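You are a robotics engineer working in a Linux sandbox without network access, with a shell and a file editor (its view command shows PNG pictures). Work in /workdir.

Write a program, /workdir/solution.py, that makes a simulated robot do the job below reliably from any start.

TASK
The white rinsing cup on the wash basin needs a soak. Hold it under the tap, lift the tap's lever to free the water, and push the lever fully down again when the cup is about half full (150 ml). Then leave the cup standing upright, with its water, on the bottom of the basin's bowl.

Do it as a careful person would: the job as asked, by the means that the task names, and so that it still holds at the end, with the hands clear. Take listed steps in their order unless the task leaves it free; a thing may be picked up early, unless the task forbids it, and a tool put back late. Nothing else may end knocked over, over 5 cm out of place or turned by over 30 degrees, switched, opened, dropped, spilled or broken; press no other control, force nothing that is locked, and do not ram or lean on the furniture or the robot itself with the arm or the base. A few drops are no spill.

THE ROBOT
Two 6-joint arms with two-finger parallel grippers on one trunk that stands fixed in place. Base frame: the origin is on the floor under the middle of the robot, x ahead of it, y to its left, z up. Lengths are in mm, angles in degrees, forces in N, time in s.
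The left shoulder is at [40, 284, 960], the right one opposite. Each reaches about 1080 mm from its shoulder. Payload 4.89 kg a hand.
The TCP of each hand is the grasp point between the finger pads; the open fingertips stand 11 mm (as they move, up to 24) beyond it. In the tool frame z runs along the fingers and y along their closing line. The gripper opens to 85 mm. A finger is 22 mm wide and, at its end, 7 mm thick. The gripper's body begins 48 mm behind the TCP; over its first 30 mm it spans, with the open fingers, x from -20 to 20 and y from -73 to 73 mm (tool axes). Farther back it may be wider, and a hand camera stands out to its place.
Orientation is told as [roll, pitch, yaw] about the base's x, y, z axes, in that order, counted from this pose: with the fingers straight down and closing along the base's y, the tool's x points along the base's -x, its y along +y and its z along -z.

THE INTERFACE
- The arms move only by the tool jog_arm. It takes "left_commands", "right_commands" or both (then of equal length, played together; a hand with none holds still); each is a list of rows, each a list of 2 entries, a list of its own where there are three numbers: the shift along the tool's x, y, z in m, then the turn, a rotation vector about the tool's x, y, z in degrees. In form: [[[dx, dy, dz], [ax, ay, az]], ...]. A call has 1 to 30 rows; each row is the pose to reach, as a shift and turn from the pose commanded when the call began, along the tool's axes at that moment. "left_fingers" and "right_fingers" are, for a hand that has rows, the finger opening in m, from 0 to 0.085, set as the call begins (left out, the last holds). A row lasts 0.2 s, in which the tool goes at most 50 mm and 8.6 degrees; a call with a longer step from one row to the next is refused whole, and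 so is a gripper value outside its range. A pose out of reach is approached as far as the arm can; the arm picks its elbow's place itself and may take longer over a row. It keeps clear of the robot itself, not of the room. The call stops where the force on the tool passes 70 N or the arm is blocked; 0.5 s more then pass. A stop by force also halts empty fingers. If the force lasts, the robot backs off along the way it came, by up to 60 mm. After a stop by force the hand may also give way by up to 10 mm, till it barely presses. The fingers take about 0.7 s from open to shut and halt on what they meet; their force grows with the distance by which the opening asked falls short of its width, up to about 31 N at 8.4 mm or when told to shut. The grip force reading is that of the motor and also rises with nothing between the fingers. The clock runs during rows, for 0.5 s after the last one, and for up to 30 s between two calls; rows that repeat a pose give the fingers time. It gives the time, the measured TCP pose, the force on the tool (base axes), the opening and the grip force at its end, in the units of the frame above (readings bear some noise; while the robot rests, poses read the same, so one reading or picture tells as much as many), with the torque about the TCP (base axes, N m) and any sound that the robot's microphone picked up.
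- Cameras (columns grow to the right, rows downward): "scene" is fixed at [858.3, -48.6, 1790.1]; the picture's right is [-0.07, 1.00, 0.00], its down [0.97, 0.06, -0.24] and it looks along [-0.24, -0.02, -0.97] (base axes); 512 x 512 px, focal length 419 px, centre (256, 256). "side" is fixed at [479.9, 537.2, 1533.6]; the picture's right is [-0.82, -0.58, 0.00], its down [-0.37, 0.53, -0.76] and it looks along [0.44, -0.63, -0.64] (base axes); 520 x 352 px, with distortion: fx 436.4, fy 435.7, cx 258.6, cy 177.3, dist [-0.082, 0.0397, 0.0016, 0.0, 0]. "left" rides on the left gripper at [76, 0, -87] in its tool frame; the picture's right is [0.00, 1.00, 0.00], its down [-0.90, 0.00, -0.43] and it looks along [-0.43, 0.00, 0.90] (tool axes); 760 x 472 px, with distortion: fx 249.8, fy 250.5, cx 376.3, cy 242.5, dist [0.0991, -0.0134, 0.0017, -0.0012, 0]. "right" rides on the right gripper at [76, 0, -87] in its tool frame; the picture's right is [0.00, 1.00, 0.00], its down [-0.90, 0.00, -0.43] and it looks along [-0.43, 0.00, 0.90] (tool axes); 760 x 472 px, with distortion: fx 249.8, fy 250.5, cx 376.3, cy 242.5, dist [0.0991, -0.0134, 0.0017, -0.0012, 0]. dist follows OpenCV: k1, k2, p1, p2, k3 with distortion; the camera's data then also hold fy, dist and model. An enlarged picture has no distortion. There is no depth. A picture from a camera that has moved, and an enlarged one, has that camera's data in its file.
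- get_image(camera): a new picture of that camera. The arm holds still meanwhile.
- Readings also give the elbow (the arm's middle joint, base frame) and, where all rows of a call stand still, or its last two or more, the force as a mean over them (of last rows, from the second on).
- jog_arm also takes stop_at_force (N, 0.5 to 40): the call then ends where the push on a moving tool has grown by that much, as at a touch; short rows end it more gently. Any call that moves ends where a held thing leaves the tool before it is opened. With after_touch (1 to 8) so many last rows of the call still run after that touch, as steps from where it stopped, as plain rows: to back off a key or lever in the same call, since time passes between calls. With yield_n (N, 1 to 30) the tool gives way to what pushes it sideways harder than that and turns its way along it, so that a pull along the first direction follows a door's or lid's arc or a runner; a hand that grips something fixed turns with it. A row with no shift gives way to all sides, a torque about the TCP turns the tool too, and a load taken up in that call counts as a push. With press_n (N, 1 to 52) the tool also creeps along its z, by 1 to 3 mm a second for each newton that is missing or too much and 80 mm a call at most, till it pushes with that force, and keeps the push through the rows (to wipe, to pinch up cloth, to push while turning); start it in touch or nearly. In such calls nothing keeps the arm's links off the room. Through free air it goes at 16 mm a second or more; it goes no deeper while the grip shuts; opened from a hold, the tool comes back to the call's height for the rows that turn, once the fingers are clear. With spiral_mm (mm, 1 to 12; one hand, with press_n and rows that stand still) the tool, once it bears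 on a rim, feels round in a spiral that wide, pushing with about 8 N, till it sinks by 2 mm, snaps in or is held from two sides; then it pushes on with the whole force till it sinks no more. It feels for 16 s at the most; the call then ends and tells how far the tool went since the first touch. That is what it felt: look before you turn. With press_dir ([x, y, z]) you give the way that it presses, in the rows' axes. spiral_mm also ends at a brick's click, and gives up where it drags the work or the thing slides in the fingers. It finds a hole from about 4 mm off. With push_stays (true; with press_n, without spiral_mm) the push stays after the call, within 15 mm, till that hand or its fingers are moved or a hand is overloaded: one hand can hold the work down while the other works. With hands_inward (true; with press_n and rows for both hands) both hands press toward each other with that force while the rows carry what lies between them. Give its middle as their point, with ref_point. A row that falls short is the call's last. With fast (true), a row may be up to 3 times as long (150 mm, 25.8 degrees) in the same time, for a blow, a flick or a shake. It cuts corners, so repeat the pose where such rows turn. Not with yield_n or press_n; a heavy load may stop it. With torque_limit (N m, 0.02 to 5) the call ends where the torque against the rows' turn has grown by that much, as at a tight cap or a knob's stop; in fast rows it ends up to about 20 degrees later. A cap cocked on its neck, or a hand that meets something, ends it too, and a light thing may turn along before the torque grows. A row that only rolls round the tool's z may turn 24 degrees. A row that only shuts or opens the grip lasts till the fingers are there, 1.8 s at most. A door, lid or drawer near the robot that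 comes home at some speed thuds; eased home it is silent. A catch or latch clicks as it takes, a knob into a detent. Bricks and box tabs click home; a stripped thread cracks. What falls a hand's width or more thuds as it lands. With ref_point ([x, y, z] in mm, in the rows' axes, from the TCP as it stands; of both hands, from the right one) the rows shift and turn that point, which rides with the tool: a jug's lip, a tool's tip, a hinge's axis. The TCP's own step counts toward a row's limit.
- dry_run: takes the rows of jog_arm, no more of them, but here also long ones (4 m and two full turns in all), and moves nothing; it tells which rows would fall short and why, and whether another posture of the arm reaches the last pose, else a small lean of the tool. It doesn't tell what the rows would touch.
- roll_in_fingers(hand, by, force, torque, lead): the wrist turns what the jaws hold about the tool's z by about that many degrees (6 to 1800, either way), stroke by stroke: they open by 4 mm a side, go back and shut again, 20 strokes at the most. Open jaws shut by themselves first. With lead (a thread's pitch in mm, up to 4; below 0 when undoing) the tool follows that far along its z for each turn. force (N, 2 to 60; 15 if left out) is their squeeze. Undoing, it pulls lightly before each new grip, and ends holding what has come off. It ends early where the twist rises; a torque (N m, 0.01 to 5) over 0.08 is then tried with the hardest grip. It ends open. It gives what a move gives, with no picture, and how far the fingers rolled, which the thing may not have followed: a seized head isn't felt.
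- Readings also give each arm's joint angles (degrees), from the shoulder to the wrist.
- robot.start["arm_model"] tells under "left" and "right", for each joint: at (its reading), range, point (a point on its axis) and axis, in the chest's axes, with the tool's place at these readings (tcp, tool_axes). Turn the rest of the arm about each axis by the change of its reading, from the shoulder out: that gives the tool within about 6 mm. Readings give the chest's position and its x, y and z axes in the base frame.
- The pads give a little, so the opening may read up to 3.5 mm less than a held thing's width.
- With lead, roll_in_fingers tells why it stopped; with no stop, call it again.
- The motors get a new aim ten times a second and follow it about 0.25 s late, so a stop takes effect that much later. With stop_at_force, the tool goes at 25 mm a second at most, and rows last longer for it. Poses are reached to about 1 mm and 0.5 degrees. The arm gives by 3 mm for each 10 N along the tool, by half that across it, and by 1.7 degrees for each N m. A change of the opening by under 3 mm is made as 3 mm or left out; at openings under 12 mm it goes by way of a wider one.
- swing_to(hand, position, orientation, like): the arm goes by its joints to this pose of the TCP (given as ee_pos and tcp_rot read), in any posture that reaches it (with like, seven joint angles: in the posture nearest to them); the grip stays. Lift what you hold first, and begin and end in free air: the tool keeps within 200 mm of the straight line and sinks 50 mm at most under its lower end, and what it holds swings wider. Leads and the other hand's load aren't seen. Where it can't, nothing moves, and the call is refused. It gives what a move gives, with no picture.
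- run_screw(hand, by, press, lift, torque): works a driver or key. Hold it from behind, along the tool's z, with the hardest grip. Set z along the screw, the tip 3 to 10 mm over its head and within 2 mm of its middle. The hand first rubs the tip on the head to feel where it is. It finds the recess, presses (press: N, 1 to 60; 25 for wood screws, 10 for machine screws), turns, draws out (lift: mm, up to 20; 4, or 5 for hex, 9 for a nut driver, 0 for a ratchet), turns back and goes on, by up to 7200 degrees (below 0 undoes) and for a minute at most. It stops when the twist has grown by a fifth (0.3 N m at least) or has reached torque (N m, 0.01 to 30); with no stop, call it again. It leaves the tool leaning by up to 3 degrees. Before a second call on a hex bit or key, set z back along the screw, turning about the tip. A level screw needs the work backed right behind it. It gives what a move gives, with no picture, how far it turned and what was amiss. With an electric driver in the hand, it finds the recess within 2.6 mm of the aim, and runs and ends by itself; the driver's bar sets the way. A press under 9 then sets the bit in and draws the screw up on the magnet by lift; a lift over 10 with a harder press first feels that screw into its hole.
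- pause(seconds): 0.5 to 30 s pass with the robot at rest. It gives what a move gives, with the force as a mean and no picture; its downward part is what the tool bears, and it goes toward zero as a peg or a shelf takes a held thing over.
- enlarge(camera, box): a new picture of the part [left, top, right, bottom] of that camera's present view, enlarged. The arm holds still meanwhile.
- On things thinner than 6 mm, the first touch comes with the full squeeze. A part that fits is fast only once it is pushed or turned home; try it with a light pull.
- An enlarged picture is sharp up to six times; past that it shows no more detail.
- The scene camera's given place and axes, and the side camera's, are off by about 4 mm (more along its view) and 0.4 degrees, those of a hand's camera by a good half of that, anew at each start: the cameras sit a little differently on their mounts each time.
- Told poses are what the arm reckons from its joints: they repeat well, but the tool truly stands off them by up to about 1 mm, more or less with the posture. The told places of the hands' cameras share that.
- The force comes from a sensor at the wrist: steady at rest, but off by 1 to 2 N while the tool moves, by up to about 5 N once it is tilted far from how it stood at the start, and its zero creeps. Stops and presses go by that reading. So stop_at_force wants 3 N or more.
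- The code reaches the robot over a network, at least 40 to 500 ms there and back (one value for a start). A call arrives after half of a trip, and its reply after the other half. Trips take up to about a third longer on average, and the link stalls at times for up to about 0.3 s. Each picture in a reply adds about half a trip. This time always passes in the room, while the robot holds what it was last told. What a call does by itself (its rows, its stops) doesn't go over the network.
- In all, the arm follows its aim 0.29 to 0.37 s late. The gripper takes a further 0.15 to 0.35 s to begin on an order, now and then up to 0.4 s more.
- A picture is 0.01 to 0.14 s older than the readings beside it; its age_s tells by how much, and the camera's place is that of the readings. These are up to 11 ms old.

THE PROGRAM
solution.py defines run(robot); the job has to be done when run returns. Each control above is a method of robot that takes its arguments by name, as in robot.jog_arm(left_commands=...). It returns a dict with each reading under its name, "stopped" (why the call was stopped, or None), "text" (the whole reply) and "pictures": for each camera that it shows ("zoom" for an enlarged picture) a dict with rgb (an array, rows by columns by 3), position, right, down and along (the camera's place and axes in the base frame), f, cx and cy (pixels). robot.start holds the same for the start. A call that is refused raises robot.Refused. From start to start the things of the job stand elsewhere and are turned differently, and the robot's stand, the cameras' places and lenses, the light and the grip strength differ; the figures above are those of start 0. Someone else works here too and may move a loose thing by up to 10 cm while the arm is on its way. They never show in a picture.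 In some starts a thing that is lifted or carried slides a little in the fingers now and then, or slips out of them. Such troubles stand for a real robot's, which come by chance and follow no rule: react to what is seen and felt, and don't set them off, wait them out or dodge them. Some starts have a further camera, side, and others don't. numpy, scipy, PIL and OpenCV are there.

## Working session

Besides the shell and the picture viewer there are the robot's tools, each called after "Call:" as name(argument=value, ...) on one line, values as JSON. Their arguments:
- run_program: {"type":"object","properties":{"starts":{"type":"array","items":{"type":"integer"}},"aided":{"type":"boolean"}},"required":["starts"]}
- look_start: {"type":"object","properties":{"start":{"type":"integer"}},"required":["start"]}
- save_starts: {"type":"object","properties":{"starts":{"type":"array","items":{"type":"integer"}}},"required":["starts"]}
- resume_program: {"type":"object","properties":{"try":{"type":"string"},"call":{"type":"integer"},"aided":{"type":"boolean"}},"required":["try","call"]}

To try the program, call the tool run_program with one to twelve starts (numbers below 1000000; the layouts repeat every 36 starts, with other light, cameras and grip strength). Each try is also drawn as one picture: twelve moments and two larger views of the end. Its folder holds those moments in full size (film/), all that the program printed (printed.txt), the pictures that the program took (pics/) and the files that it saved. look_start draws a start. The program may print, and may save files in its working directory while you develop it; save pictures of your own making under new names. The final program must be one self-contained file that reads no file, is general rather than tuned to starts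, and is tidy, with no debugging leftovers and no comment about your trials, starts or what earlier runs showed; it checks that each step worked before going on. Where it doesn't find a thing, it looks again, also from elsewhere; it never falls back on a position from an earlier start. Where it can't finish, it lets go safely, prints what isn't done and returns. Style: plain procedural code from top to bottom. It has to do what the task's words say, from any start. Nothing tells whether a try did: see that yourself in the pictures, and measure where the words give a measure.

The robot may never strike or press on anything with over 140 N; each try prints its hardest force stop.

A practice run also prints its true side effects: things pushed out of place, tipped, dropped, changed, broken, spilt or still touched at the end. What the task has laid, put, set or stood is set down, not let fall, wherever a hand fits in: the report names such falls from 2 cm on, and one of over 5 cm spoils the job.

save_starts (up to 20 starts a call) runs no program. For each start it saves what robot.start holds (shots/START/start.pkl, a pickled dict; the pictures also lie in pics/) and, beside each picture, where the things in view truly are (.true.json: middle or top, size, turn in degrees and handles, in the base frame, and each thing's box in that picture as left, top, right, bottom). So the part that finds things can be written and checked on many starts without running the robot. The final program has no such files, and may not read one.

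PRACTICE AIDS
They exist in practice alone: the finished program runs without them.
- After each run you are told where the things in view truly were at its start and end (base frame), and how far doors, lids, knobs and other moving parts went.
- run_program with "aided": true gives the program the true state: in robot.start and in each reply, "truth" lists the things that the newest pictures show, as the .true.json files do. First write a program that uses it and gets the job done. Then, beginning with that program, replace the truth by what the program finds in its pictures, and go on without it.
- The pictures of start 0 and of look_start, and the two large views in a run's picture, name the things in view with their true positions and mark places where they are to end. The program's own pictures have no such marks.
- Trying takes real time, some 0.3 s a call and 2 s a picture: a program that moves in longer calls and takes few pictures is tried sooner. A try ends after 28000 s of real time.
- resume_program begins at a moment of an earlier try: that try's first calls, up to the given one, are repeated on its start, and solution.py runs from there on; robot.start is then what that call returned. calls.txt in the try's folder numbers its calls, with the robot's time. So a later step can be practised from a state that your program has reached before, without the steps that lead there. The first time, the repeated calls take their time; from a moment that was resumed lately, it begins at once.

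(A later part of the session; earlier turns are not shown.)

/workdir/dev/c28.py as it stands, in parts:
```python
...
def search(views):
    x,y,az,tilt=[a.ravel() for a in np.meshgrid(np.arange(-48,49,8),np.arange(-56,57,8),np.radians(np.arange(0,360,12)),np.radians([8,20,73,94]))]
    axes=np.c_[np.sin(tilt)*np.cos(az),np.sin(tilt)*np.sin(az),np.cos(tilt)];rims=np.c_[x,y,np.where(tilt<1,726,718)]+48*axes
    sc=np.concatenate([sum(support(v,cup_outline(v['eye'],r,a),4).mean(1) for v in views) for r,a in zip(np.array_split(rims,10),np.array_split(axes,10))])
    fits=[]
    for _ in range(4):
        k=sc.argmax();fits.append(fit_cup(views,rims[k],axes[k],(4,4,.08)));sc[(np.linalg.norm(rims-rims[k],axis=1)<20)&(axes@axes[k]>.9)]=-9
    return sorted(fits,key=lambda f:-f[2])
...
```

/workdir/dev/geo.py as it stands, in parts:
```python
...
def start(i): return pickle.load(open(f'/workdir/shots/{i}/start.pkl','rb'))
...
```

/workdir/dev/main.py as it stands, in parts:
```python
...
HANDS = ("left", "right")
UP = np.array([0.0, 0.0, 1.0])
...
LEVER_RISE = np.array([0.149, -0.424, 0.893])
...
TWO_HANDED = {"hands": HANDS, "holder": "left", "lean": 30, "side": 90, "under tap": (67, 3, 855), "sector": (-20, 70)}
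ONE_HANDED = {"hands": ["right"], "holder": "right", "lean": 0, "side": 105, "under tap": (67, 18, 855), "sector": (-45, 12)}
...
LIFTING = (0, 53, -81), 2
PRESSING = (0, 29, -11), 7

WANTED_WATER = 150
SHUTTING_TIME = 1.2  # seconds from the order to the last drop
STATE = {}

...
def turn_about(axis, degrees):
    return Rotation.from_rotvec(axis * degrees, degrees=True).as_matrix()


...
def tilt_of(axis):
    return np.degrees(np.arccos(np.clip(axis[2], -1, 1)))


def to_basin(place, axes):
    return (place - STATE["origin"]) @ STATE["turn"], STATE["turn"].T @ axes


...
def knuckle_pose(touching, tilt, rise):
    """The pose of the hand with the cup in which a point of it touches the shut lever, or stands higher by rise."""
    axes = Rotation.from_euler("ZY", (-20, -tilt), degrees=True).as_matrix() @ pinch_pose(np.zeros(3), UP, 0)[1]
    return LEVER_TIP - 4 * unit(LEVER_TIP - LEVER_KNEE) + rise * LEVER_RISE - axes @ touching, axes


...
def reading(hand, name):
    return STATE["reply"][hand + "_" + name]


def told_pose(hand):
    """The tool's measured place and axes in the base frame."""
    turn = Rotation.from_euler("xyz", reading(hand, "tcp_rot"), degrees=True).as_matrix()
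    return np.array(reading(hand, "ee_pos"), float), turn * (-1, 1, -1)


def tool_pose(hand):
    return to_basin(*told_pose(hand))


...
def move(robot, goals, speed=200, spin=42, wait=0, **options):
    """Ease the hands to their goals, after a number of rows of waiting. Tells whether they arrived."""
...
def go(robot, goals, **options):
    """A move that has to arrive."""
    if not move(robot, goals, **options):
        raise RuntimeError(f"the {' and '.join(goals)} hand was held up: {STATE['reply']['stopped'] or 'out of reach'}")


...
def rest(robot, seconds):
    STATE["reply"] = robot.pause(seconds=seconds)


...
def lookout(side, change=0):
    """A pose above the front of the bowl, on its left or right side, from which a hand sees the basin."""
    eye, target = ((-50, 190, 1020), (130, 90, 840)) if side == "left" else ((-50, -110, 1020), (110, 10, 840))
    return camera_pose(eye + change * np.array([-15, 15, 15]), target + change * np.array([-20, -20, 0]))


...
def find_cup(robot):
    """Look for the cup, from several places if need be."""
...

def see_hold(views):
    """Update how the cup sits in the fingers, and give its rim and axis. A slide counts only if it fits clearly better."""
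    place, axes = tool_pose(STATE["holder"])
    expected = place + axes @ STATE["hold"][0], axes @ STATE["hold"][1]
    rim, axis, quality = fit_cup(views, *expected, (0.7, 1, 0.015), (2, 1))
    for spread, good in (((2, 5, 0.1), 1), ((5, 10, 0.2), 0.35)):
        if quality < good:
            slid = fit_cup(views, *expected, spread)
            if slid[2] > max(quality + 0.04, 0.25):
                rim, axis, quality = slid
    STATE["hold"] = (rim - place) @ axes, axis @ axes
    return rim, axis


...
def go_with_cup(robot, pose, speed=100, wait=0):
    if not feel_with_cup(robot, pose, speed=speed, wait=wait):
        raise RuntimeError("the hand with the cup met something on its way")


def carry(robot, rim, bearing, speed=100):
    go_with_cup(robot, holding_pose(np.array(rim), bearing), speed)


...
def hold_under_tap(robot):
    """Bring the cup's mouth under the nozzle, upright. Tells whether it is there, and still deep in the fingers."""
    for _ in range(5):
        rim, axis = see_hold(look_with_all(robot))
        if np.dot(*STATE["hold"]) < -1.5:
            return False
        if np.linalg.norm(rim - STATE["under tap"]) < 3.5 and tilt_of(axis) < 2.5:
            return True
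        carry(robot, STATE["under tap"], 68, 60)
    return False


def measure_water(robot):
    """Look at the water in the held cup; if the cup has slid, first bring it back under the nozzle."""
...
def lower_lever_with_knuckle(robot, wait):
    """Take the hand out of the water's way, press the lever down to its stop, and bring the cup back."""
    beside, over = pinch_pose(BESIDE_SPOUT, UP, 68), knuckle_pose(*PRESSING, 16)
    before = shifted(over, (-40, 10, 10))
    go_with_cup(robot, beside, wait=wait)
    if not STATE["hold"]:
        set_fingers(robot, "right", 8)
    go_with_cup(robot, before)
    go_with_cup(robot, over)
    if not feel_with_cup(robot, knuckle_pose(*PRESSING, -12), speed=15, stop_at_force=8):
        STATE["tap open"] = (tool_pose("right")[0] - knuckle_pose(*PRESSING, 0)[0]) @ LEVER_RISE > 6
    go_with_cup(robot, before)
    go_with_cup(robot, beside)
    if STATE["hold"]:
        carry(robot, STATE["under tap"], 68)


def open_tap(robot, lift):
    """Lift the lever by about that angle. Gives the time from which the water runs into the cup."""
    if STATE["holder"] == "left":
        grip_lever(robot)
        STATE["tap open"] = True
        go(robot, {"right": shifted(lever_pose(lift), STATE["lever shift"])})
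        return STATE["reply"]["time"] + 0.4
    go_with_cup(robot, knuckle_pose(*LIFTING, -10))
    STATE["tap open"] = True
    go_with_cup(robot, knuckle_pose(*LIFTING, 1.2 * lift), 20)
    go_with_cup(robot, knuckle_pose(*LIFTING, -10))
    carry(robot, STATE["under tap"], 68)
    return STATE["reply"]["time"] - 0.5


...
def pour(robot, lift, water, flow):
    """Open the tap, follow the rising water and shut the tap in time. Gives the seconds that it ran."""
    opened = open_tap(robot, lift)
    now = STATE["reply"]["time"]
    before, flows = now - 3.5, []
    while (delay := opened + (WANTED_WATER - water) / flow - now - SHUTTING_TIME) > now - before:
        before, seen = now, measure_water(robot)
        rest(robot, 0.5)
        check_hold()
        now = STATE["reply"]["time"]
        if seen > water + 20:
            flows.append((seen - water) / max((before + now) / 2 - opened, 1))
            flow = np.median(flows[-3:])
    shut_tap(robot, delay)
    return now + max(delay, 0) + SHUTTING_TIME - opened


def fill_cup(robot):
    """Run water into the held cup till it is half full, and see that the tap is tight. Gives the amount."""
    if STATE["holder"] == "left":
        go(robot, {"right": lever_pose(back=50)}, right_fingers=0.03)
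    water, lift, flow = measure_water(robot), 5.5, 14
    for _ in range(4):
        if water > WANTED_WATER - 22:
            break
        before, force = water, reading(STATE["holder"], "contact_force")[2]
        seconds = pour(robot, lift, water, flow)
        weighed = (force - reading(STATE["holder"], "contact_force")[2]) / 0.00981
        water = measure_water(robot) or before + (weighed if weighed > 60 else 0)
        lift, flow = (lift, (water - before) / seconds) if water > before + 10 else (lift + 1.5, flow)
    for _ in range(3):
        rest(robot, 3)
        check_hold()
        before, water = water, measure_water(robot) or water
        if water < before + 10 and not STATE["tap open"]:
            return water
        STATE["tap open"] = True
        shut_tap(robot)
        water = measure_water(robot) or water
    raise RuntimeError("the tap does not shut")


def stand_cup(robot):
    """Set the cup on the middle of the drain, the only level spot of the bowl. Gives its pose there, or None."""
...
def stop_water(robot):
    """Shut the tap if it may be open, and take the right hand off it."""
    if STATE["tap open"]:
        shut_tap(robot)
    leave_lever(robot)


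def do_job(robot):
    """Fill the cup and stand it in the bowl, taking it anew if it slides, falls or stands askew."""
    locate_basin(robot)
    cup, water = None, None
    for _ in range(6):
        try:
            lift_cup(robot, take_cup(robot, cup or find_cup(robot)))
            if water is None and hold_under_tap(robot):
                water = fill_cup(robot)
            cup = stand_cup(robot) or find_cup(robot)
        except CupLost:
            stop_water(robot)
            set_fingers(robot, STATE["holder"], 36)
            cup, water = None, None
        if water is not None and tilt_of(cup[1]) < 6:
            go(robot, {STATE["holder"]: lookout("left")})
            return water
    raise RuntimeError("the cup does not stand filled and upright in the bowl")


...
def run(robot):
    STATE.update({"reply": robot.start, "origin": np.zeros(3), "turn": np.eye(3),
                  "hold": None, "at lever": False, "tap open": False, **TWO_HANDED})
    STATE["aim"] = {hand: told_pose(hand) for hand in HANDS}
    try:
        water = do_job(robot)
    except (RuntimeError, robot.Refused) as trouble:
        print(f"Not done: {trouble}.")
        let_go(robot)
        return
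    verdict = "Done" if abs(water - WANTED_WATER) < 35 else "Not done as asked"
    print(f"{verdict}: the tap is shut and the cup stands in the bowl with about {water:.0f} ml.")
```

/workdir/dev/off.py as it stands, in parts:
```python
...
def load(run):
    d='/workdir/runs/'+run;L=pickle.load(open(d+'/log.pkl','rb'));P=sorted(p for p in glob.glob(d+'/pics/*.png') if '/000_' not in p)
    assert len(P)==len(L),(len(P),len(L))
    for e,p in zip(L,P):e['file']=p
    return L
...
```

View /workdir/v/f484.png

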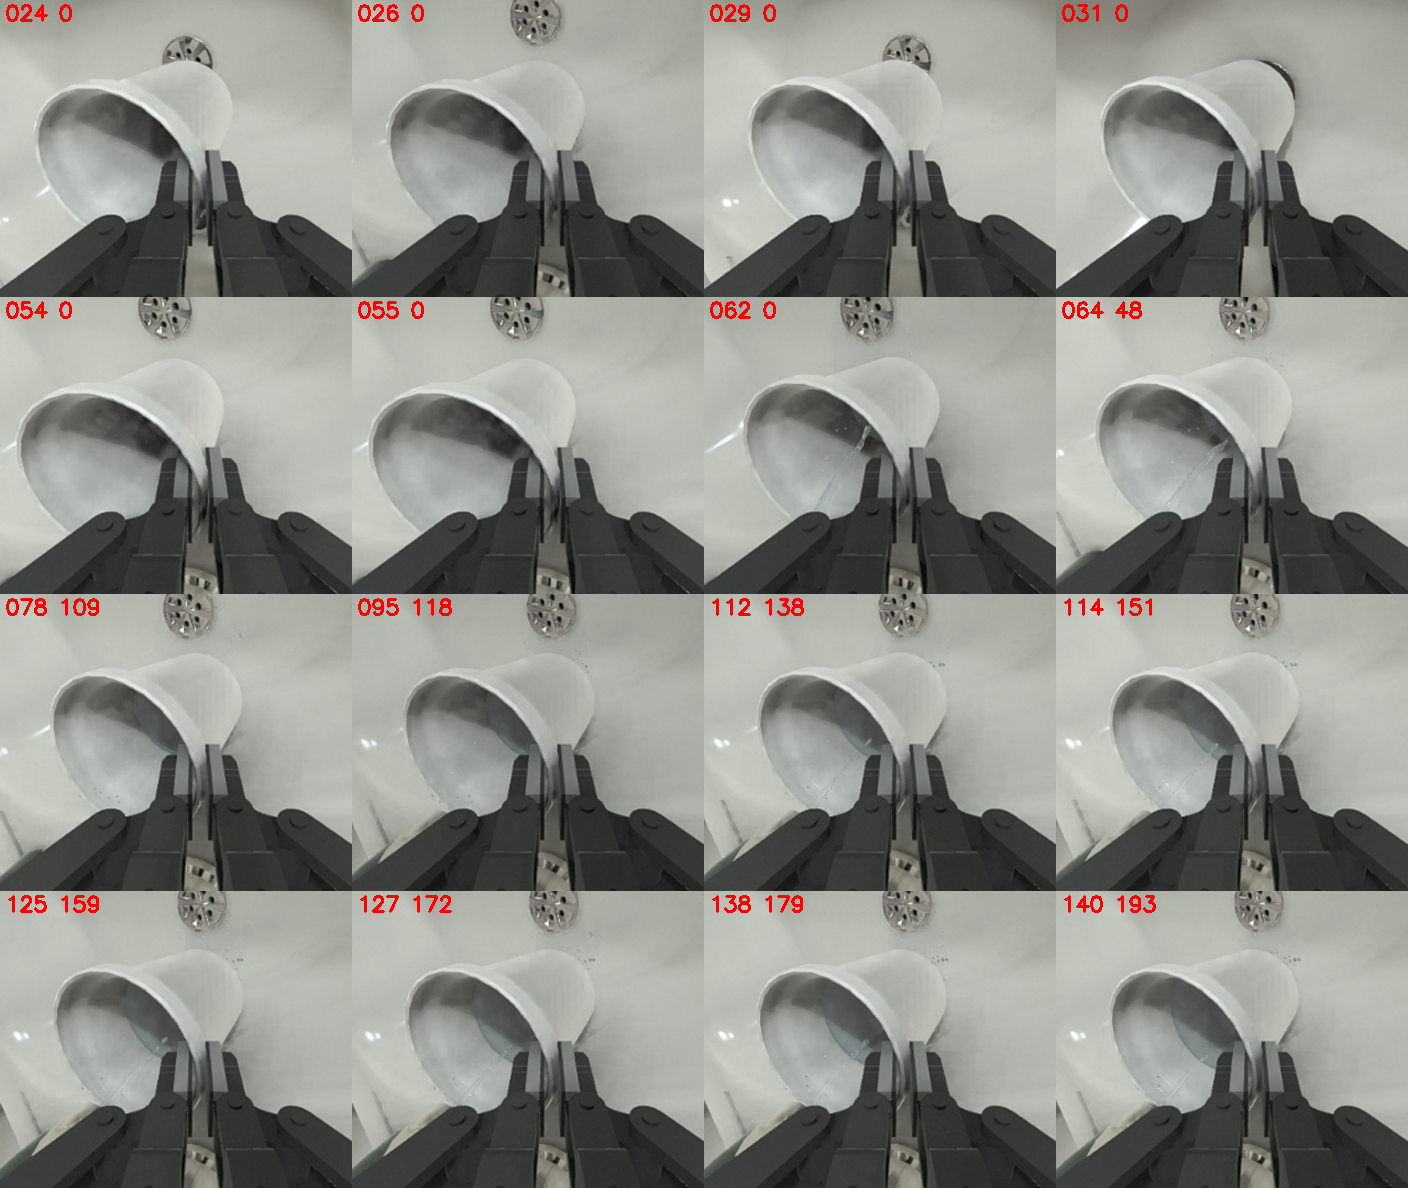

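```bash
cd /workdir/dev; python3 - <<'E'
from off import *
L=load('032_start484'); fr=[e for e in L if e['step']=='find_cup'][0]['frame']; print(fr[0].tolist(), np.degrees(np.arctan2(fr[1][1,0],fr[1][0,0])), L[0]['off'].tolist())
o,yaw,off=fr[0].tolist(),float(np.degrees(np.arctan2(fr[1][1,0],fr[1][0,0]))),L[0]['off'].tolist()
open('x3.py','w').write(f'''

def run(robot):
    np.set_printoptions(precision=1, suppress=True, linewidth=200)
    STATE.update({{"reply": robot.start, "origin": np.array({o}), "turn": turn_about(UP, {yaw}), "mount": {{"right": np.array({off})}},
                  "hold": None, "at lever": False, "tap open": False, **TWO_HANDED}})
    STATE.update(ONE_HANDED)
    STATE["aim"] = {{hand: told_pose(hand) for hand in HANDS}}
    def show(tag):
        T = {{t["name"]: t for t in robot.get_image(camera="right").get("truth", []) + robot.get_image(camera="side").get("truth", [])}}
        g = lambda n, k: T.get(n, {{}}).get(k)
        p = tool_pose("right")[0]
        c = g("rinsing cup", "centre")
        print(tag, p, "rise %.1f" % ((p - knuckle_pose(*PRESSING, 0)[0]) @ LEVER_RISE), "F", np.array(reading("right", "contact_force")) @ STATE["turn"], "M", reading("right", "wrist_torque"), "w", reading("right", "width"),
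              "lever", g("basin tap lever", "now"), "collar", g("basin tap heat collar", "now"), "cup", c and to_basin(np.array(c), np.eye(3))[0], g("rinsing cup", "tilt"), (STATE["reply"].get("stopped") or "")[:40])
    show("start")
    for rise in (10, 7, 5, 3, 1, -1, -3, -5):
        move(robot, {{"right": knuckle_pose(*PRESSING, rise)}}, speed=15)
        show(rise)
        if np.linalg.norm(reading("right", "contact_force")) > 22: break
''')
E
cat main.py x3.py > ../solution.py
```

```text
[499.40025386489174, -638.2105453678264, 0.23069639527561936] -44.54024310471197 [-1.41493567748387, 0.7510914331884464, -2.324997747411924]
```

Call:
resume_program(try="031_start484", call=82, aided=true)

```text
start 484: the program ran to its end; ended at 167 s after 26 calls; force stops 0; side effects: tooth cup is still touched; tap lever is still touched; picture: runs/033_start484/film.png
truly, at the start (base frame, mm): rinsing cup middle [678.0, -706.0, 868.0], turned -82.0 degrees; wash basin top [501.0, -638.0, 677.0], turned -135.0 degrees; hair oil spray spray button middle [63.0, -555.0, 759.0], slid to -0.0 (shut 0.0, open 5.0)
truly, at the end (base frame, mm): rinsing cup middle [632.0, -657.0, 866.0], turned 155.0 degrees; wash basin top [501.0, -638.0, 677.0], turned -135.0 degrees; basin tap lever middle [638.0, -756.0, 914.0], turned to 2.7 degrees (shut 0.0, open 26.0); basin tap heat collar middle [633.0, -764.0, 889.0], turned to 6.7 degrees (shut -45.0, open 45.0); face wash bottle middle [510.0, -883.0, 920.0], turned -103.0 degrees; face wash bottle pump middle [504.0, -881.0, 1048.0], slid to -0.0 (shut 0.0, open 14.0); basin stop valve middle [681.0, -726.0, 520.0], turned to 90.0 degrees (shut 0.0, open 90.0)
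truly, parts that move: hair oil spray spray button slides from 0 (shut) to 5 (open) mm: -0 at the start, -0 to -0 on the way, -0 at the end; basin tap lever turns from 0 (shut) to 26 (open) degrees: -0 at the start, -0 to 6.2 on the way, 2.7 at the end; basin tap heat collar turns from -45 (shut) to 45 (open) degrees: -0 at the start, -0.7 to 6.7 on the way, 6.7 at the end; face wash bottle pump slides from 0 (shut) to 14 (open) mm: -0 at the start, -0 to -0 on the way, -0 at the end; basin stop valve turns from 0 (shut) to 90 (open) degrees: 90 at the start, 90 to 90 on the way, 90 at the end
start [138.3  61.1 943.1] rise 16.2 F [-0.1  0.6 -1.1] M [-0.12, 0.0, 0.03] w 6.4 lever 3.2 collar 5.9 cup [110.5  71.1 878.8] 16 
10 [137.8  64.5 937.3] rise 9.5 F [ 0.2  0.1 -1.8] M [-0.03, -0.01, 0.02] w 6.4 lever 3.2 collar 5.9 cup [110.5  73.9 872.8] 16 
7 [137.1  65.9 934.7] rise 6.5 F [ 0.6 -0.  -1.7] M [0.0, 0.01, 0.03] w 6.4 lever 3.2 collar 5.9 cup [109.8  76.1 870.8] 16 
5 [136.5  66.6 933.3] rise 4.9 F [-0.1  0.3 -1.7] M [-0.1, -0.04, 0.03] w 6.4 lever 3.2 collar 5.9 cup [109.1  76.8 868.8] 16 
3 [136.7  67.4 931.1] rise 2.6 F [-0.8  0.2 -1.2] M [-0.16, -0.11, 0.03] w 6.4 lever 3.1 collar 5.9 cup [109.8  77.5 866.8] 16 
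1 [136.5  68.2 930.7] rise 1.8 F [-0.9 -1.2  2.4] M [-0.01, 0.06, 0.06] w 6.4 lever 2.9 collar 6.1 cup [109.1  78.2 866.8] 16 
-1 [135.9  68.6 930.6] rise 1.5 F [-0.4 -1.4  4.9] M [0.01, -0.02, 0.04] w 6.4 lever 2.8 collar 6.1 cup [108.4  78.9 865.8] 16 
-3 [135.5  69.5 930.1] rise 0.6 F [-0.3 -2.4  8.8] M [0.08, 0.05, 0.05] w 6.4 lever 2.8 collar 6.3 cup [107.7  79.6 865.8] 16 
-5 [135.8  69.8 930. ] rise 0.4 F [-1.6 -3.4 11.6] M [0.1, 0.06, 0.07] w 6.4 lever 2.7 collar 6.7 cup [107.7  79.6 865.8] 16
```

```bash
cd /workdir/dev; python3 - <<'E'
s=open('x3.py').read()
s=s[:s.index('    show("start")')]+'''    show("start")
    if robot.start["time"] > 250:
        STATE["tap open"] = True
        stop_water(robot)
        show("shut")
        go(robot, {"right": lookout("left")})
        rest(robot, 20)
        show("end")
'''
open('x4.py','w').write(s)
E
cat main.py x4.py > ../solution.py
```

```text
(no output)
```

Call:
resume_program(try="031_start484", call=126, aided=true)

```text
start 484: the program ran to its end; ended at 243 s after 2 calls; force stops 0; side effects: tooth cup is still touched; picture: runs/034_start484/film.png
truly, at the start (base frame, mm): rinsing cup middle [678.0, -706.0, 868.0], turned -82.0 degrees; wash basin top [501.0, -638.0, 677.0], turned -135.0 degrees; hair oil spray spray button middle [63.0, -555.0, 759.0], slid to -0.0 (shut 0.0, open 5.0)
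truly, at the end (base frame, mm): rinsing cup middle [503.0, -637.0, 744.0], turned -126.0 degrees; basin tap heat collar middle [633.0, -764.0, 889.0], turned to 6.0 degrees (shut -45.0, open 45.0); basin tap lever middle [638.0, -756.0, 914.0], turned to 2.2 degrees (shut 0.0, open 26.0); face wash bottle middle [510.0, -883.0, 920.0], turned -103.0 degrees; basin stop valve middle [681.0, -726.0, 520.0], turned to 90.0 degrees (shut 0.0, open 90.0); face wash bottle pump middle [504.0, -881.0, 1048.0], slid to -0.0 (shut 0.0, open 14.0); dental floss box middle [162.0, -590.0, 583.0], turned -133.0 degrees
truly, parts that move: hair oil spray spray button slides from 0 (shut) to 5 (open) mm: -0 at the start, -0 to -0 on the way, -0 at the end; basin tap lever turns from 0 (shut) to 26 (open) degrees: 3.2 at the start, 2.2 to 3.2 on the way, 2.2 at the end; basin tap heat collar turns from -45 (shut) to 45 (open) degrees: 5.9 at the start, 5.9 to 6 on the way, 6 at the end; face wash bottle pump slides from 0 (shut) to 14 (open) mm: -0 at the start, -0 to -0 on the way, -0 at the end; basin stop valve turns from 0 (shut) to 90 (open) degrees: 90 at the start, 90 to 90 on the way, 90 at the end
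start [ 22.7  40.2 803.7] rise -116.6 F [-0.1 -0.6 -2.3] M [0.07, -0.21, 0.03] w 6.4 lever 2.2 collar 6.0 cup [  1.7   3.4 743.8] 4
```

Call:
resume_program(try="031_start484", call=133, aided=true)

```text
start 484: the program ran to its end; ended at 297 s after 16 calls; force stops 0; side effects: none; picture: runs/035_start484/film.png
truly, at the start (base frame, mm): rinsing cup middle [678.0, -706.0, 868.0], turned -82.0 degrees; wash basin top [501.0, -638.0, 677.0], turned -135.0 degrees; hair oil spray spray button middle [63.0, -555.0, 759.0], slid to -0.0 (shut 0.0, open 5.0)
truly, at the end (base frame, mm): rinsing cup middle [504.0, -636.0, 724.0], turned -127.0 degrees; basin tap lever middle [638.0, -755.0, 914.0], turned to -0.0 degrees (shut 0.0, open 26.0); basin tap heat collar middle [633.0, -764.0, 889.0], turned to 6.3 degrees (shut -45.0, open 45.0); face wash bottle middle [510.0, -883.0, 920.0], turned -103.0 degrees; face wash bottle pump middle [504.0, -881.0, 1048.0], slid to -0.0 (shut 0.0, open 14.0)
truly, parts that move: hair oil spray spray button slides from 0 (shut) to 5 (open) mm: -0 at the start, -0 to -0 on the way, -0 at the end; basin tap heat collar turns from -45 (shut) to 45 (open) degrees: 6 at the start, 6 to 6.4 on the way, 6.3 at the end; basin tap lever turns from 0 (shut) to 26 (open) degrees: 2.2 at the start, -0 to 2.2 on the way, -0 at the end; basin stop valve turns from 0 (shut) to 90 (open) degrees: 90 at the start, 90 to 90 on the way, 90 at the end; face wash bottle pump slides from 0 (shut) to 14 (open) mm: -0 at the start, -0 to -0 on the way, -0 at the end
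start [ 23.4  39.8 832.3] rise -90.9 F [ 0.3 -0.6 -1.1] M [0.07, 0.0, -0.02] w 36.0 lever 2.2 collar 6.0 cup [  1.7   4.8 723.8] 4 
shut [ 66.1 113.9 852.9] rise -97.5 F [-0.5 -0.9  0. ] M [0.03, -0.16, 0.04] w 8.0 lever -0.0 collar 6.3 cup [  1.7   4.8 723.8] 4 
end [ 40.5 138.8 970.5] rise -6.8 F [ 0.7 -0.6  0.1] M [0.15, 0.03, 0.0] w 8.0 lever -0.0 collar 6.3 cup [  1.7   4.8 723.8] 4
```

```bash
cd /workdir; cp dev/main.py solution.py
for f in runs/024_start*/debug.txt runs/032*/debug.txt runs/019_start12[0-5]/debug.txt; do python3 - "$f" <<'E'
import sys,re
t=open(sys.argv[1]).read().split('\n'); out=[]; lv=''
for l in t:
    if l.startswith('== pour'): out.append('|pour')
    if l.startswith('== shut_tap'): out.append('|shut')
    if l.startswith('== take_cup'): out.append('|take')
    m=re.match(r'#\d+ t([\d.]+).*lever ([\d.-]+) collar ([\d.-]+)',l)
    if m: tt,lv,co=m.groups()
    m=re.search(r'water_in (\d+)',l)
    if m: out.append(f'{m.group(1)}@{tt}({lv})')
print(sys.argv[1][5:-10],' '.join(out),'collar',co)
E
done
```

```text
024_start124 |take 0@39.4(0.0) |pour 24@53.6(5.6) 53@55.6(5.6) 75@57.5(5.6) 99@59.3(5.6) |shut 155@83.6(-0.0) 155@87.9(-0.0) collar 1.8
024_start16 |take 0@35.0(0.0) |pour 25@47.8(5.6) 38@49.2(5.6) 60@50.5(5.6) 76@51.9(5.6) 97@53.4(5.6) 115@54.8(5.6) |shut 153@75.9(-0.0) 151@79.8(-0.0) collar 1.9
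024_start160 |take 0@36.5(0.0) |pour 0@51.2(5.9) 76@52.8(5.9) 88@54.3(5.9) |shut 147@76.8(-0.0) 147@80.9(-0.0) collar 2.4
024_start196 |take 0@37.4(0.0) |pour 25@50.9(6.4) 56@52.5(6.4) 85@54.1(6.4) |shut 138@77.4(-0.0) 138@81.5(-0.0) collar 1.9
024_start232 |take 0@34.0(0.0) |pour 17@46.7(4.2) 30@48.0(4.2) 43@49.3(4.2) 50@50.7(4.2) 63@52.0(4.2) 82@53.4(4.2) 90@54.8(4.2) 104@56.1(4.2) 117@57.4(4.2) 126@58.8(4.2) |shut 151@79.4(-0.0) 151@83.3(-0.0) collar 1.7
024_start268 |take |take 0@72.0(0.0) |pour 32@86.6(6.6) 61@88.5(6.6) 90@90.4(6.6) |shut 155@116.6(-0.0) 155@121.0(-0.0) collar 1.3
024_start304 |take 0@34.4(0.0) |pour 0@47.2(4.9) 0@48.7(4.9) 43@50.0(4.9) 61@51.3(4.9) 75@52.6(4.9) 94@53.9(4.9) 109@55.2(4.9) 124@56.5(4.9) |shut 149@78.8(-0.0) 149@82.7(-0.0) collar 1.1
024_start340 |take 0@36.5(0.0) |pour 25@50.0(5.7) 46@51.5(5.7) 70@53.0(5.7) 88@54.6(5.7) |shut 142@78.0(-0.0) 142@82.0(-0.0) collar 1.7
024_start376 |take 0@40.2(0.0) |pour 0@54.8(4.0) 32@56.8(4.0) 51@58.8(4.0) 65@60.7(4.0) 87@62.7(4.0) 106@64.9(4.0) 124@66.8(4.0) |shut 155@90.5(-0.0) 155@95.1(-0.0) collar 1.8
024_start412 |take 0@40.0(0.0) |pour 0@54.4(5.0) 0@56.4(5.0) 94@60.4(5.0) |shut 136@84.4(-0.0) 135@88.9(-0.0) collar 1.5
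024_start52 |take 0@38.5(0.0) |pour 0@52.5(4.9) 36@54.1(4.9) 60@55.9(4.9) 76@57.5(4.9) 97@59.2(4.9) 115@60.9(4.9) |shut 155@83.8(-0.0) 155@88.0(-0.0) collar 1.7
024_start88 |take 0@37.0(0.0) |pour 20@50.6(5.0) 41@52.2(5.0) 61@53.9(5.0) 76@55.5(5.0) 95@57.1(5.0) 117@58.7(5.0) |shut 153@81.3(-0.0) 153@85.4(-0.0) collar 1.8
032_start484 |take 0@35.2(0.0) |pour 24@48.1(5.9) 45@49.6(5.9) 61@51.1(5.9) 85@52.5(5.9) 104@54.0(5.9) |shut 160@76.1(-0.0) 160@80.1(-0.0) collar 1.9
019_start120 |take 0@30.9(-0.0) |pour 9@37.7(4.6) 25@39.5(4.9) 46@41.2(4.9) 70@43.0(5.0) 92@44.8(5.0) 106@46.6(5.0) |shut 146@56.3(0.0) 147@60.5(0.0) collar -2.6
019_start121 |take 0@36.0(-0.0) |pour 12@45.1(5.2) 48@47.6(5.3) 76@50.1(5.4) 108@52.4(5.4) |shut 151@63.6(0.0) 149@68.6(0.0) collar -2.7
019_start122 |take 0@33.7(-0.0) |pour 9@42.0(4.6) 30@44.2(4.7) 56@46.3(4.8) 76@48.5(4.9) 104@50.6(4.9) |shut 151@61.8(-0.0) 151@66.4(-0.0) collar -2.7
019_start123 |take 0@30.2(-0.0) |pour 9@36.9(4.0) 17@38.4(4.2) 32@40.0(4.2) 50@41.5(4.3) 65@43.1(4.3) 78@44.8(4.3) 94@46.3(4.4) 109@47.9(4.4) 124@49.5(4.4) |shut 151@58.7(-0.0) 151@62.7(-0.0) collar -1.4
019_start125 |take 0@30.0(-0.0) |pour 0@36.6(5.0) 25@38.1(5.2) 45@39.6(5.3) 60@41.2(5.3) 85@42.7(5.4) 106@44.2(5.4) |shut 142@53.5(0.0) 144@57.5(0.0) collar -2.3
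```

```bash
cd /workdir/dev; python3 - <<'E'
s=open('x3.py').read()
s=s[:s.index('    show("start")')].replace('knuckle_pose(*PRESSING, 0)','knuckle_pose(*LIFTING, 0)')+'''    show("start")
    for rise in (-2, 1, 3, 5, 6.6, 8.4):
        move(robot, {"right": knuckle_pose(*LIFTING, rise)}, speed=15)
        show(rise)
'''
open('x5.py','w').write(s)
E
cat main.py x5.py > ../solution.py
```

```text
(no output)
```

Call:
resume_program(try="031_start484", call=46, aided=true)

```text
start 484: the program ran to its end; ended at 79 s after 20 calls; force stops 0; side effects: tooth cup is still touched; tap lever is still touched; picture: runs/036_start484/film.png
truly, at the start (base frame, mm): rinsing cup middle [678.0, -706.0, 868.0], turned -82.0 degrees; wash basin top [501.0, -638.0, 677.0], turned -135.0 degrees; hair oil spray spray button middle [63.0, -555.0, 759.0], slid to -0.0 (shut 0.0, open 5.0)
truly, at the end (base frame, mm): rinsing cup middle [609.0, -618.0, 823.0], turned 154.0 degrees; wash basin top [501.0, -638.0, 677.0], turned -135.0 degrees; basin tap lever middle [637.0, -756.0, 915.0], turned to 7.1 degrees (shut 0.0, open 26.0); basin tap heat collar middle [633.0, -764.0, 889.0], turned to 1.6 degrees (shut -45.0, open 45.0); face wash bottle middle [510.0, -883.0, 920.0], turned -103.0 degrees; face wash bottle pump middle [504.0, -881.0, 1048.0], slid to -0.0 (shut 0.0, open 14.0); basin stop valve middle [681.0, -726.0, 520.0], turned to 90.0 degrees (shut 0.0, open 90.0)
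truly, parts that move: hair oil spray spray button slides from 0 (shut) to 5 (open) mm: -0 at the start, -0 to -0 on the way, -0 at the end; basin tap lever turns from 0 (shut) to 26 (open) degrees: -0 at the start, -0 to 7.1 on the way, 7.1 at the end; basin tap heat collar turns from -45 (shut) to 45 (open) degrees: -0 at the start, -0.7 to 1.6 on the way, 1.6 at the end; face wash bottle pump slides from 0 (shut) to 14 (open) mm: -0 at the start, -0 to -0 on the way, -0 at the end; basin stop valve turns from 0 (shut) to 90 (open) degrees: 90 at the start, 90 to 90 on the way, 90 at the end
start [ 94.9  86.5 860.9] rise -10.1 F [-0.5  0.2 -0.2] M [-0.11, -0.08, 0.02] w 6.8 lever 0.1 collar -0.7 cup [ 60.5  99.1 806.8] 7 
-2 [ 96.4  83.4 868.4] rise -1.9 F [-0.6  2.1 -2.5] M [-0.07, 0.15, 0.09] w 6.8 lever 0.3 collar -0.5 cup [ 61.9  96.2 813.8] 7 
1 [ 96.6  82.2 870.9] rise 0.9 F [-1.5  1.7 -3. ] M [-0.09, 0.04, 0.07] w 6.8 lever 2.2 collar 0.0 cup [ 62.6  94.1 816.8] 7 
3 [ 96.7  81.5 872.3] rise 2.5 F [-1.   1.4 -2.6] M [-0.03, 0.04, 0.07] w 6.8 lever 3.2 collar 0.2 cup [ 62.6  94.1 817.8] 7 
5 [ 97.5  80.3 874.9] rise 5.4 F [-0.5  0.1 -0.9] M [-0.05, -0.07, -0.01] w 6.8 lever 5.2 collar 1.0 cup [ 63.3  93.4 820.8] 7 
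6.6 [ 97.4  79.8 875.6] rise 6.2 F [-1.8  0.8 -2.4] M [-0.07, -0.06, 0.01] w 6.8 lever 5.5 collar 1.1 cup [ 63.2  92.  820.8] 7 
8.4 [ 97.9  78.8 877.3] rise 8.2 F [-1.1  1.4 -2.2] M [-0.07, 0.06, 0.06] w 6.8 lever 7.1 collar 1.6 cup [ 63.9  91.3 822.8] 7
```

Call:
resume_program(try="031_start484", call=63, aided=true)

```text
start 484: the program ran to its end; ended at 116 s after 20 calls; force stops 0; side effects: tooth cup is still touched; picture: runs/037_start484/film.png
truly, at the start (base frame, mm): rinsing cup middle [678.0, -706.0, 868.0], turned -82.0 degrees; wash basin top [501.0, -638.0, 677.0], turned -135.0 degrees; hair oil spray spray button middle [63.0, -555.0, 759.0], slid to -0.0 (shut 0.0, open 5.0)
truly, at the end (base frame, mm): rinsing cup middle [610.0, -618.0, 823.0], turned 154.0 degrees; wash basin top [501.0, -638.0, 677.0], turned -135.0 degrees; basin tap lever middle [638.0, -756.0, 915.0], turned to 4.6 degrees (shut 0.0, open 26.0); basin tap heat collar middle [633.0, -764.0, 889.0], turned to 4.5 degrees (shut -45.0, open 45.0); face wash bottle middle [510.0, -883.0, 920.0], turned -103.0 degrees; face wash bottle pump middle [504.0, -881.0, 1048.0], slid to -0.0 (shut 0.0, open 14.0); basin stop valve middle [681.0, -726.0, 520.0], turned to 90.0 degrees (shut 0.0, open 90.0)
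truly, parts that move: hair oil spray spray button slides from 0 (shut) to 5 (open) mm: -0 at the start, -0 to -0 on the way, -0 at the end; basin tap lever turns from 0 (shut) to 26 (open) degrees: 0.1 at the start, -0 to 5.9 on the way, 4.6 at the end; face wash bottle pump slides from 0 (shut) to 14 (open) mm: -0 at the start, -0 to -0 on the way, -0 at the end; basin stop valve turns from 0 (shut) to 90 (open) degrees: 90 at the start, 90 to 90 on the way, 90 at the end; basin tap heat collar turns from -45 (shut) to 45 (open) degrees: 1.3 at the start, 1.3 to 4.5 on the way, 4.5 at the end
start [ 94.9  86.4 860.6] rise -10.3 F [-0.1 -0.1 -1. ] M [-0.09, -0.08, 0.01] w 6.4 lever -0.0 collar None cup [ 60.5  99.1 805.8] 7 
-2 [ 96.5  83.9 868.8] rise -1.7 F [-0.1  0.  -1.6] M [-0.06, -0.07, 0.0] w 6.4 lever None collar 1.3 cup [ 61.9  96.2 813.8] 8 
1 [ 96.5  82.5 870.3] rise 0.2 F [-0.7  2.4 -2.8] M [-0.14, 0.14, 0.11] w 6.4 lever None collar 1.4 cup [ 61.8  94.8 815.8] 8 
3 [ 96.7  82.  872. ] rise 2.0 F [-1.6  2.1 -3.3] M [-0.19, 0.05, 0.07] w 6.4 lever None collar 1.7 cup [ 62.6  94.1 817.8] 8 
5 [ 97.2  80.7 874.6] rise 4.9 F [-0.8  2.1 -2.7] M [-0.2, 0.09, 0.06] w 6.4 lever None collar 2.4 cup [ 63.3  93.4 819.8] 8 
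6.6 [ 97.8  80.7 875.7] rise 6.0 F [ 0.   0.4 -2.2] M [-0.04, 0.02, 0.01] w 6.4 lever None collar 3.7 cup [ 64.   92.7 820.8] 8 
8.4 [ 98.4  79.3 877.3] rise 8.1 F [-0.8  1.4 -2.7] M [-0.07, 0.04, 0.07] w 6.4 lever 4.6 collar 4.4 cup [ 63.9  91.3 822.8] 7
```

```bash
cd /workdir/dev; python3 - <<'E'
s=open('main.py').read()
def rep(a,b):
    global s
    assert s.count(a)==1,a
    s=s.replace(a,b)
rep('''def see_hold(views):''','''def hangs_low():
    """Whether the cup has slid far toward the fingertips."""
    return np.dot(*STATE["hold"]) < -1.5


def see_hold(views):''')
rep('''        if np.dot(*STATE["hold"]) < -1.5:
            return False
''','''        if hangs_low():
            return False
''')
rep('''    if STATE["hold"]:
        carry(robot, STATE["under tap"], 68)
''','''    if STATE["hold"]:
        carry(robot, STATE["under tap"], 68)
    else:
        rest(robot, 20)  # a cup on the drain lets the bowl empty only slowly
''')
rep('''    go_with_cup(robot, knuckle_pose(*LIFTING, 1.2 * lift), 20)
''','''    go_with_cup(robot, knuckle_pose(*LIFTING, 1.2 * lift + 3 * STATE["lifts"]), 20)
    STATE["lifts"] += 1  # each lift swivels the lever a little down the knuckle's slope
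''')
rep('''        before, seen = now, measure_water(robot)
''','''        seen, before = measure_water(robot), STATE["reply"]["time"]
''')
rep('''    """Run water into the held cup till it is half full, and see that the tap is tight. Gives the amount."""''',
'''    """Half fill the held cup and see that the tap is tight. Gives the amount; None if the cup must be taken anew."""''')
rep('''        if water > WANTED_WATER - 22:
''','''        if water > ENOUGH_WATER:
''')
rep('''WANTED_WATER = 150
''','''WANTED_WATER = 150
ENOUGH_WATER = 128
''')
rep('''else (lift + 1.5, flow)
''','''else (lift + 1.5, flow)
        if STATE["holder"] == "right" and hangs_low():
            STATE["tap open"] = True  # such a cup may meet the basin before the knuckle has the lever down
            return water if water > ENOUGH_WATER else None
''')
rep('''            cup = stand_cup(robot) or find_cup(robot)
        except''','''            cup = stand_cup(robot) or find_cup(robot)
            stop_water(robot)
        except''')
rep('''        if water is not None and tilt_of(cup[1]) < 6:''','''        if water is not None and tilt_of(cup[1]) < 6 and not STATE["tap open"]:''')
rep('''"hold": None, "at lever": False, "tap open": False, **TWO_HANDED})''','''"hold": None, "at lever": False, "tap open": False, "lifts": 0, **TWO_HANDED})''')
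open('main.py','w').write(s)
open('force.py','w').write('''

# ======== forced cases (not part of the final program) ========
_pour0, _low0, _run0 = pour, hangs_low, run
_F = {"pours": 0}
def pour(robot, lift, water, flow):
    global WANTED_WATER
    _F["pours"] += 1
    WANTED_WATER = 105 if _F["pours"] == 1 and _F["short"] else 150
    r = _pour0(robot, lift, water, flow)
    WANTED_WATER = 150
    _F["fake"] = _F["pours"] == 1 and _F["low"]
    return r
def hangs_low():
    return _F.pop("fake", False) or _low0()
def run(robot):
    k = int(robot.start["pictures"]["right"]["rgb"].sum()) % 3
    _F["short"], _F["low"] = [(1, 0), (1, 1), (0, 1)][k]
    print("forced", _F)
    _run0(robot)
''')
E
diff main_v5.py main.py | grep -c '^>' ; awk 'length>132' main.py; cat main.py wrap.py force.py > ../solution.py
```

```text
20
```

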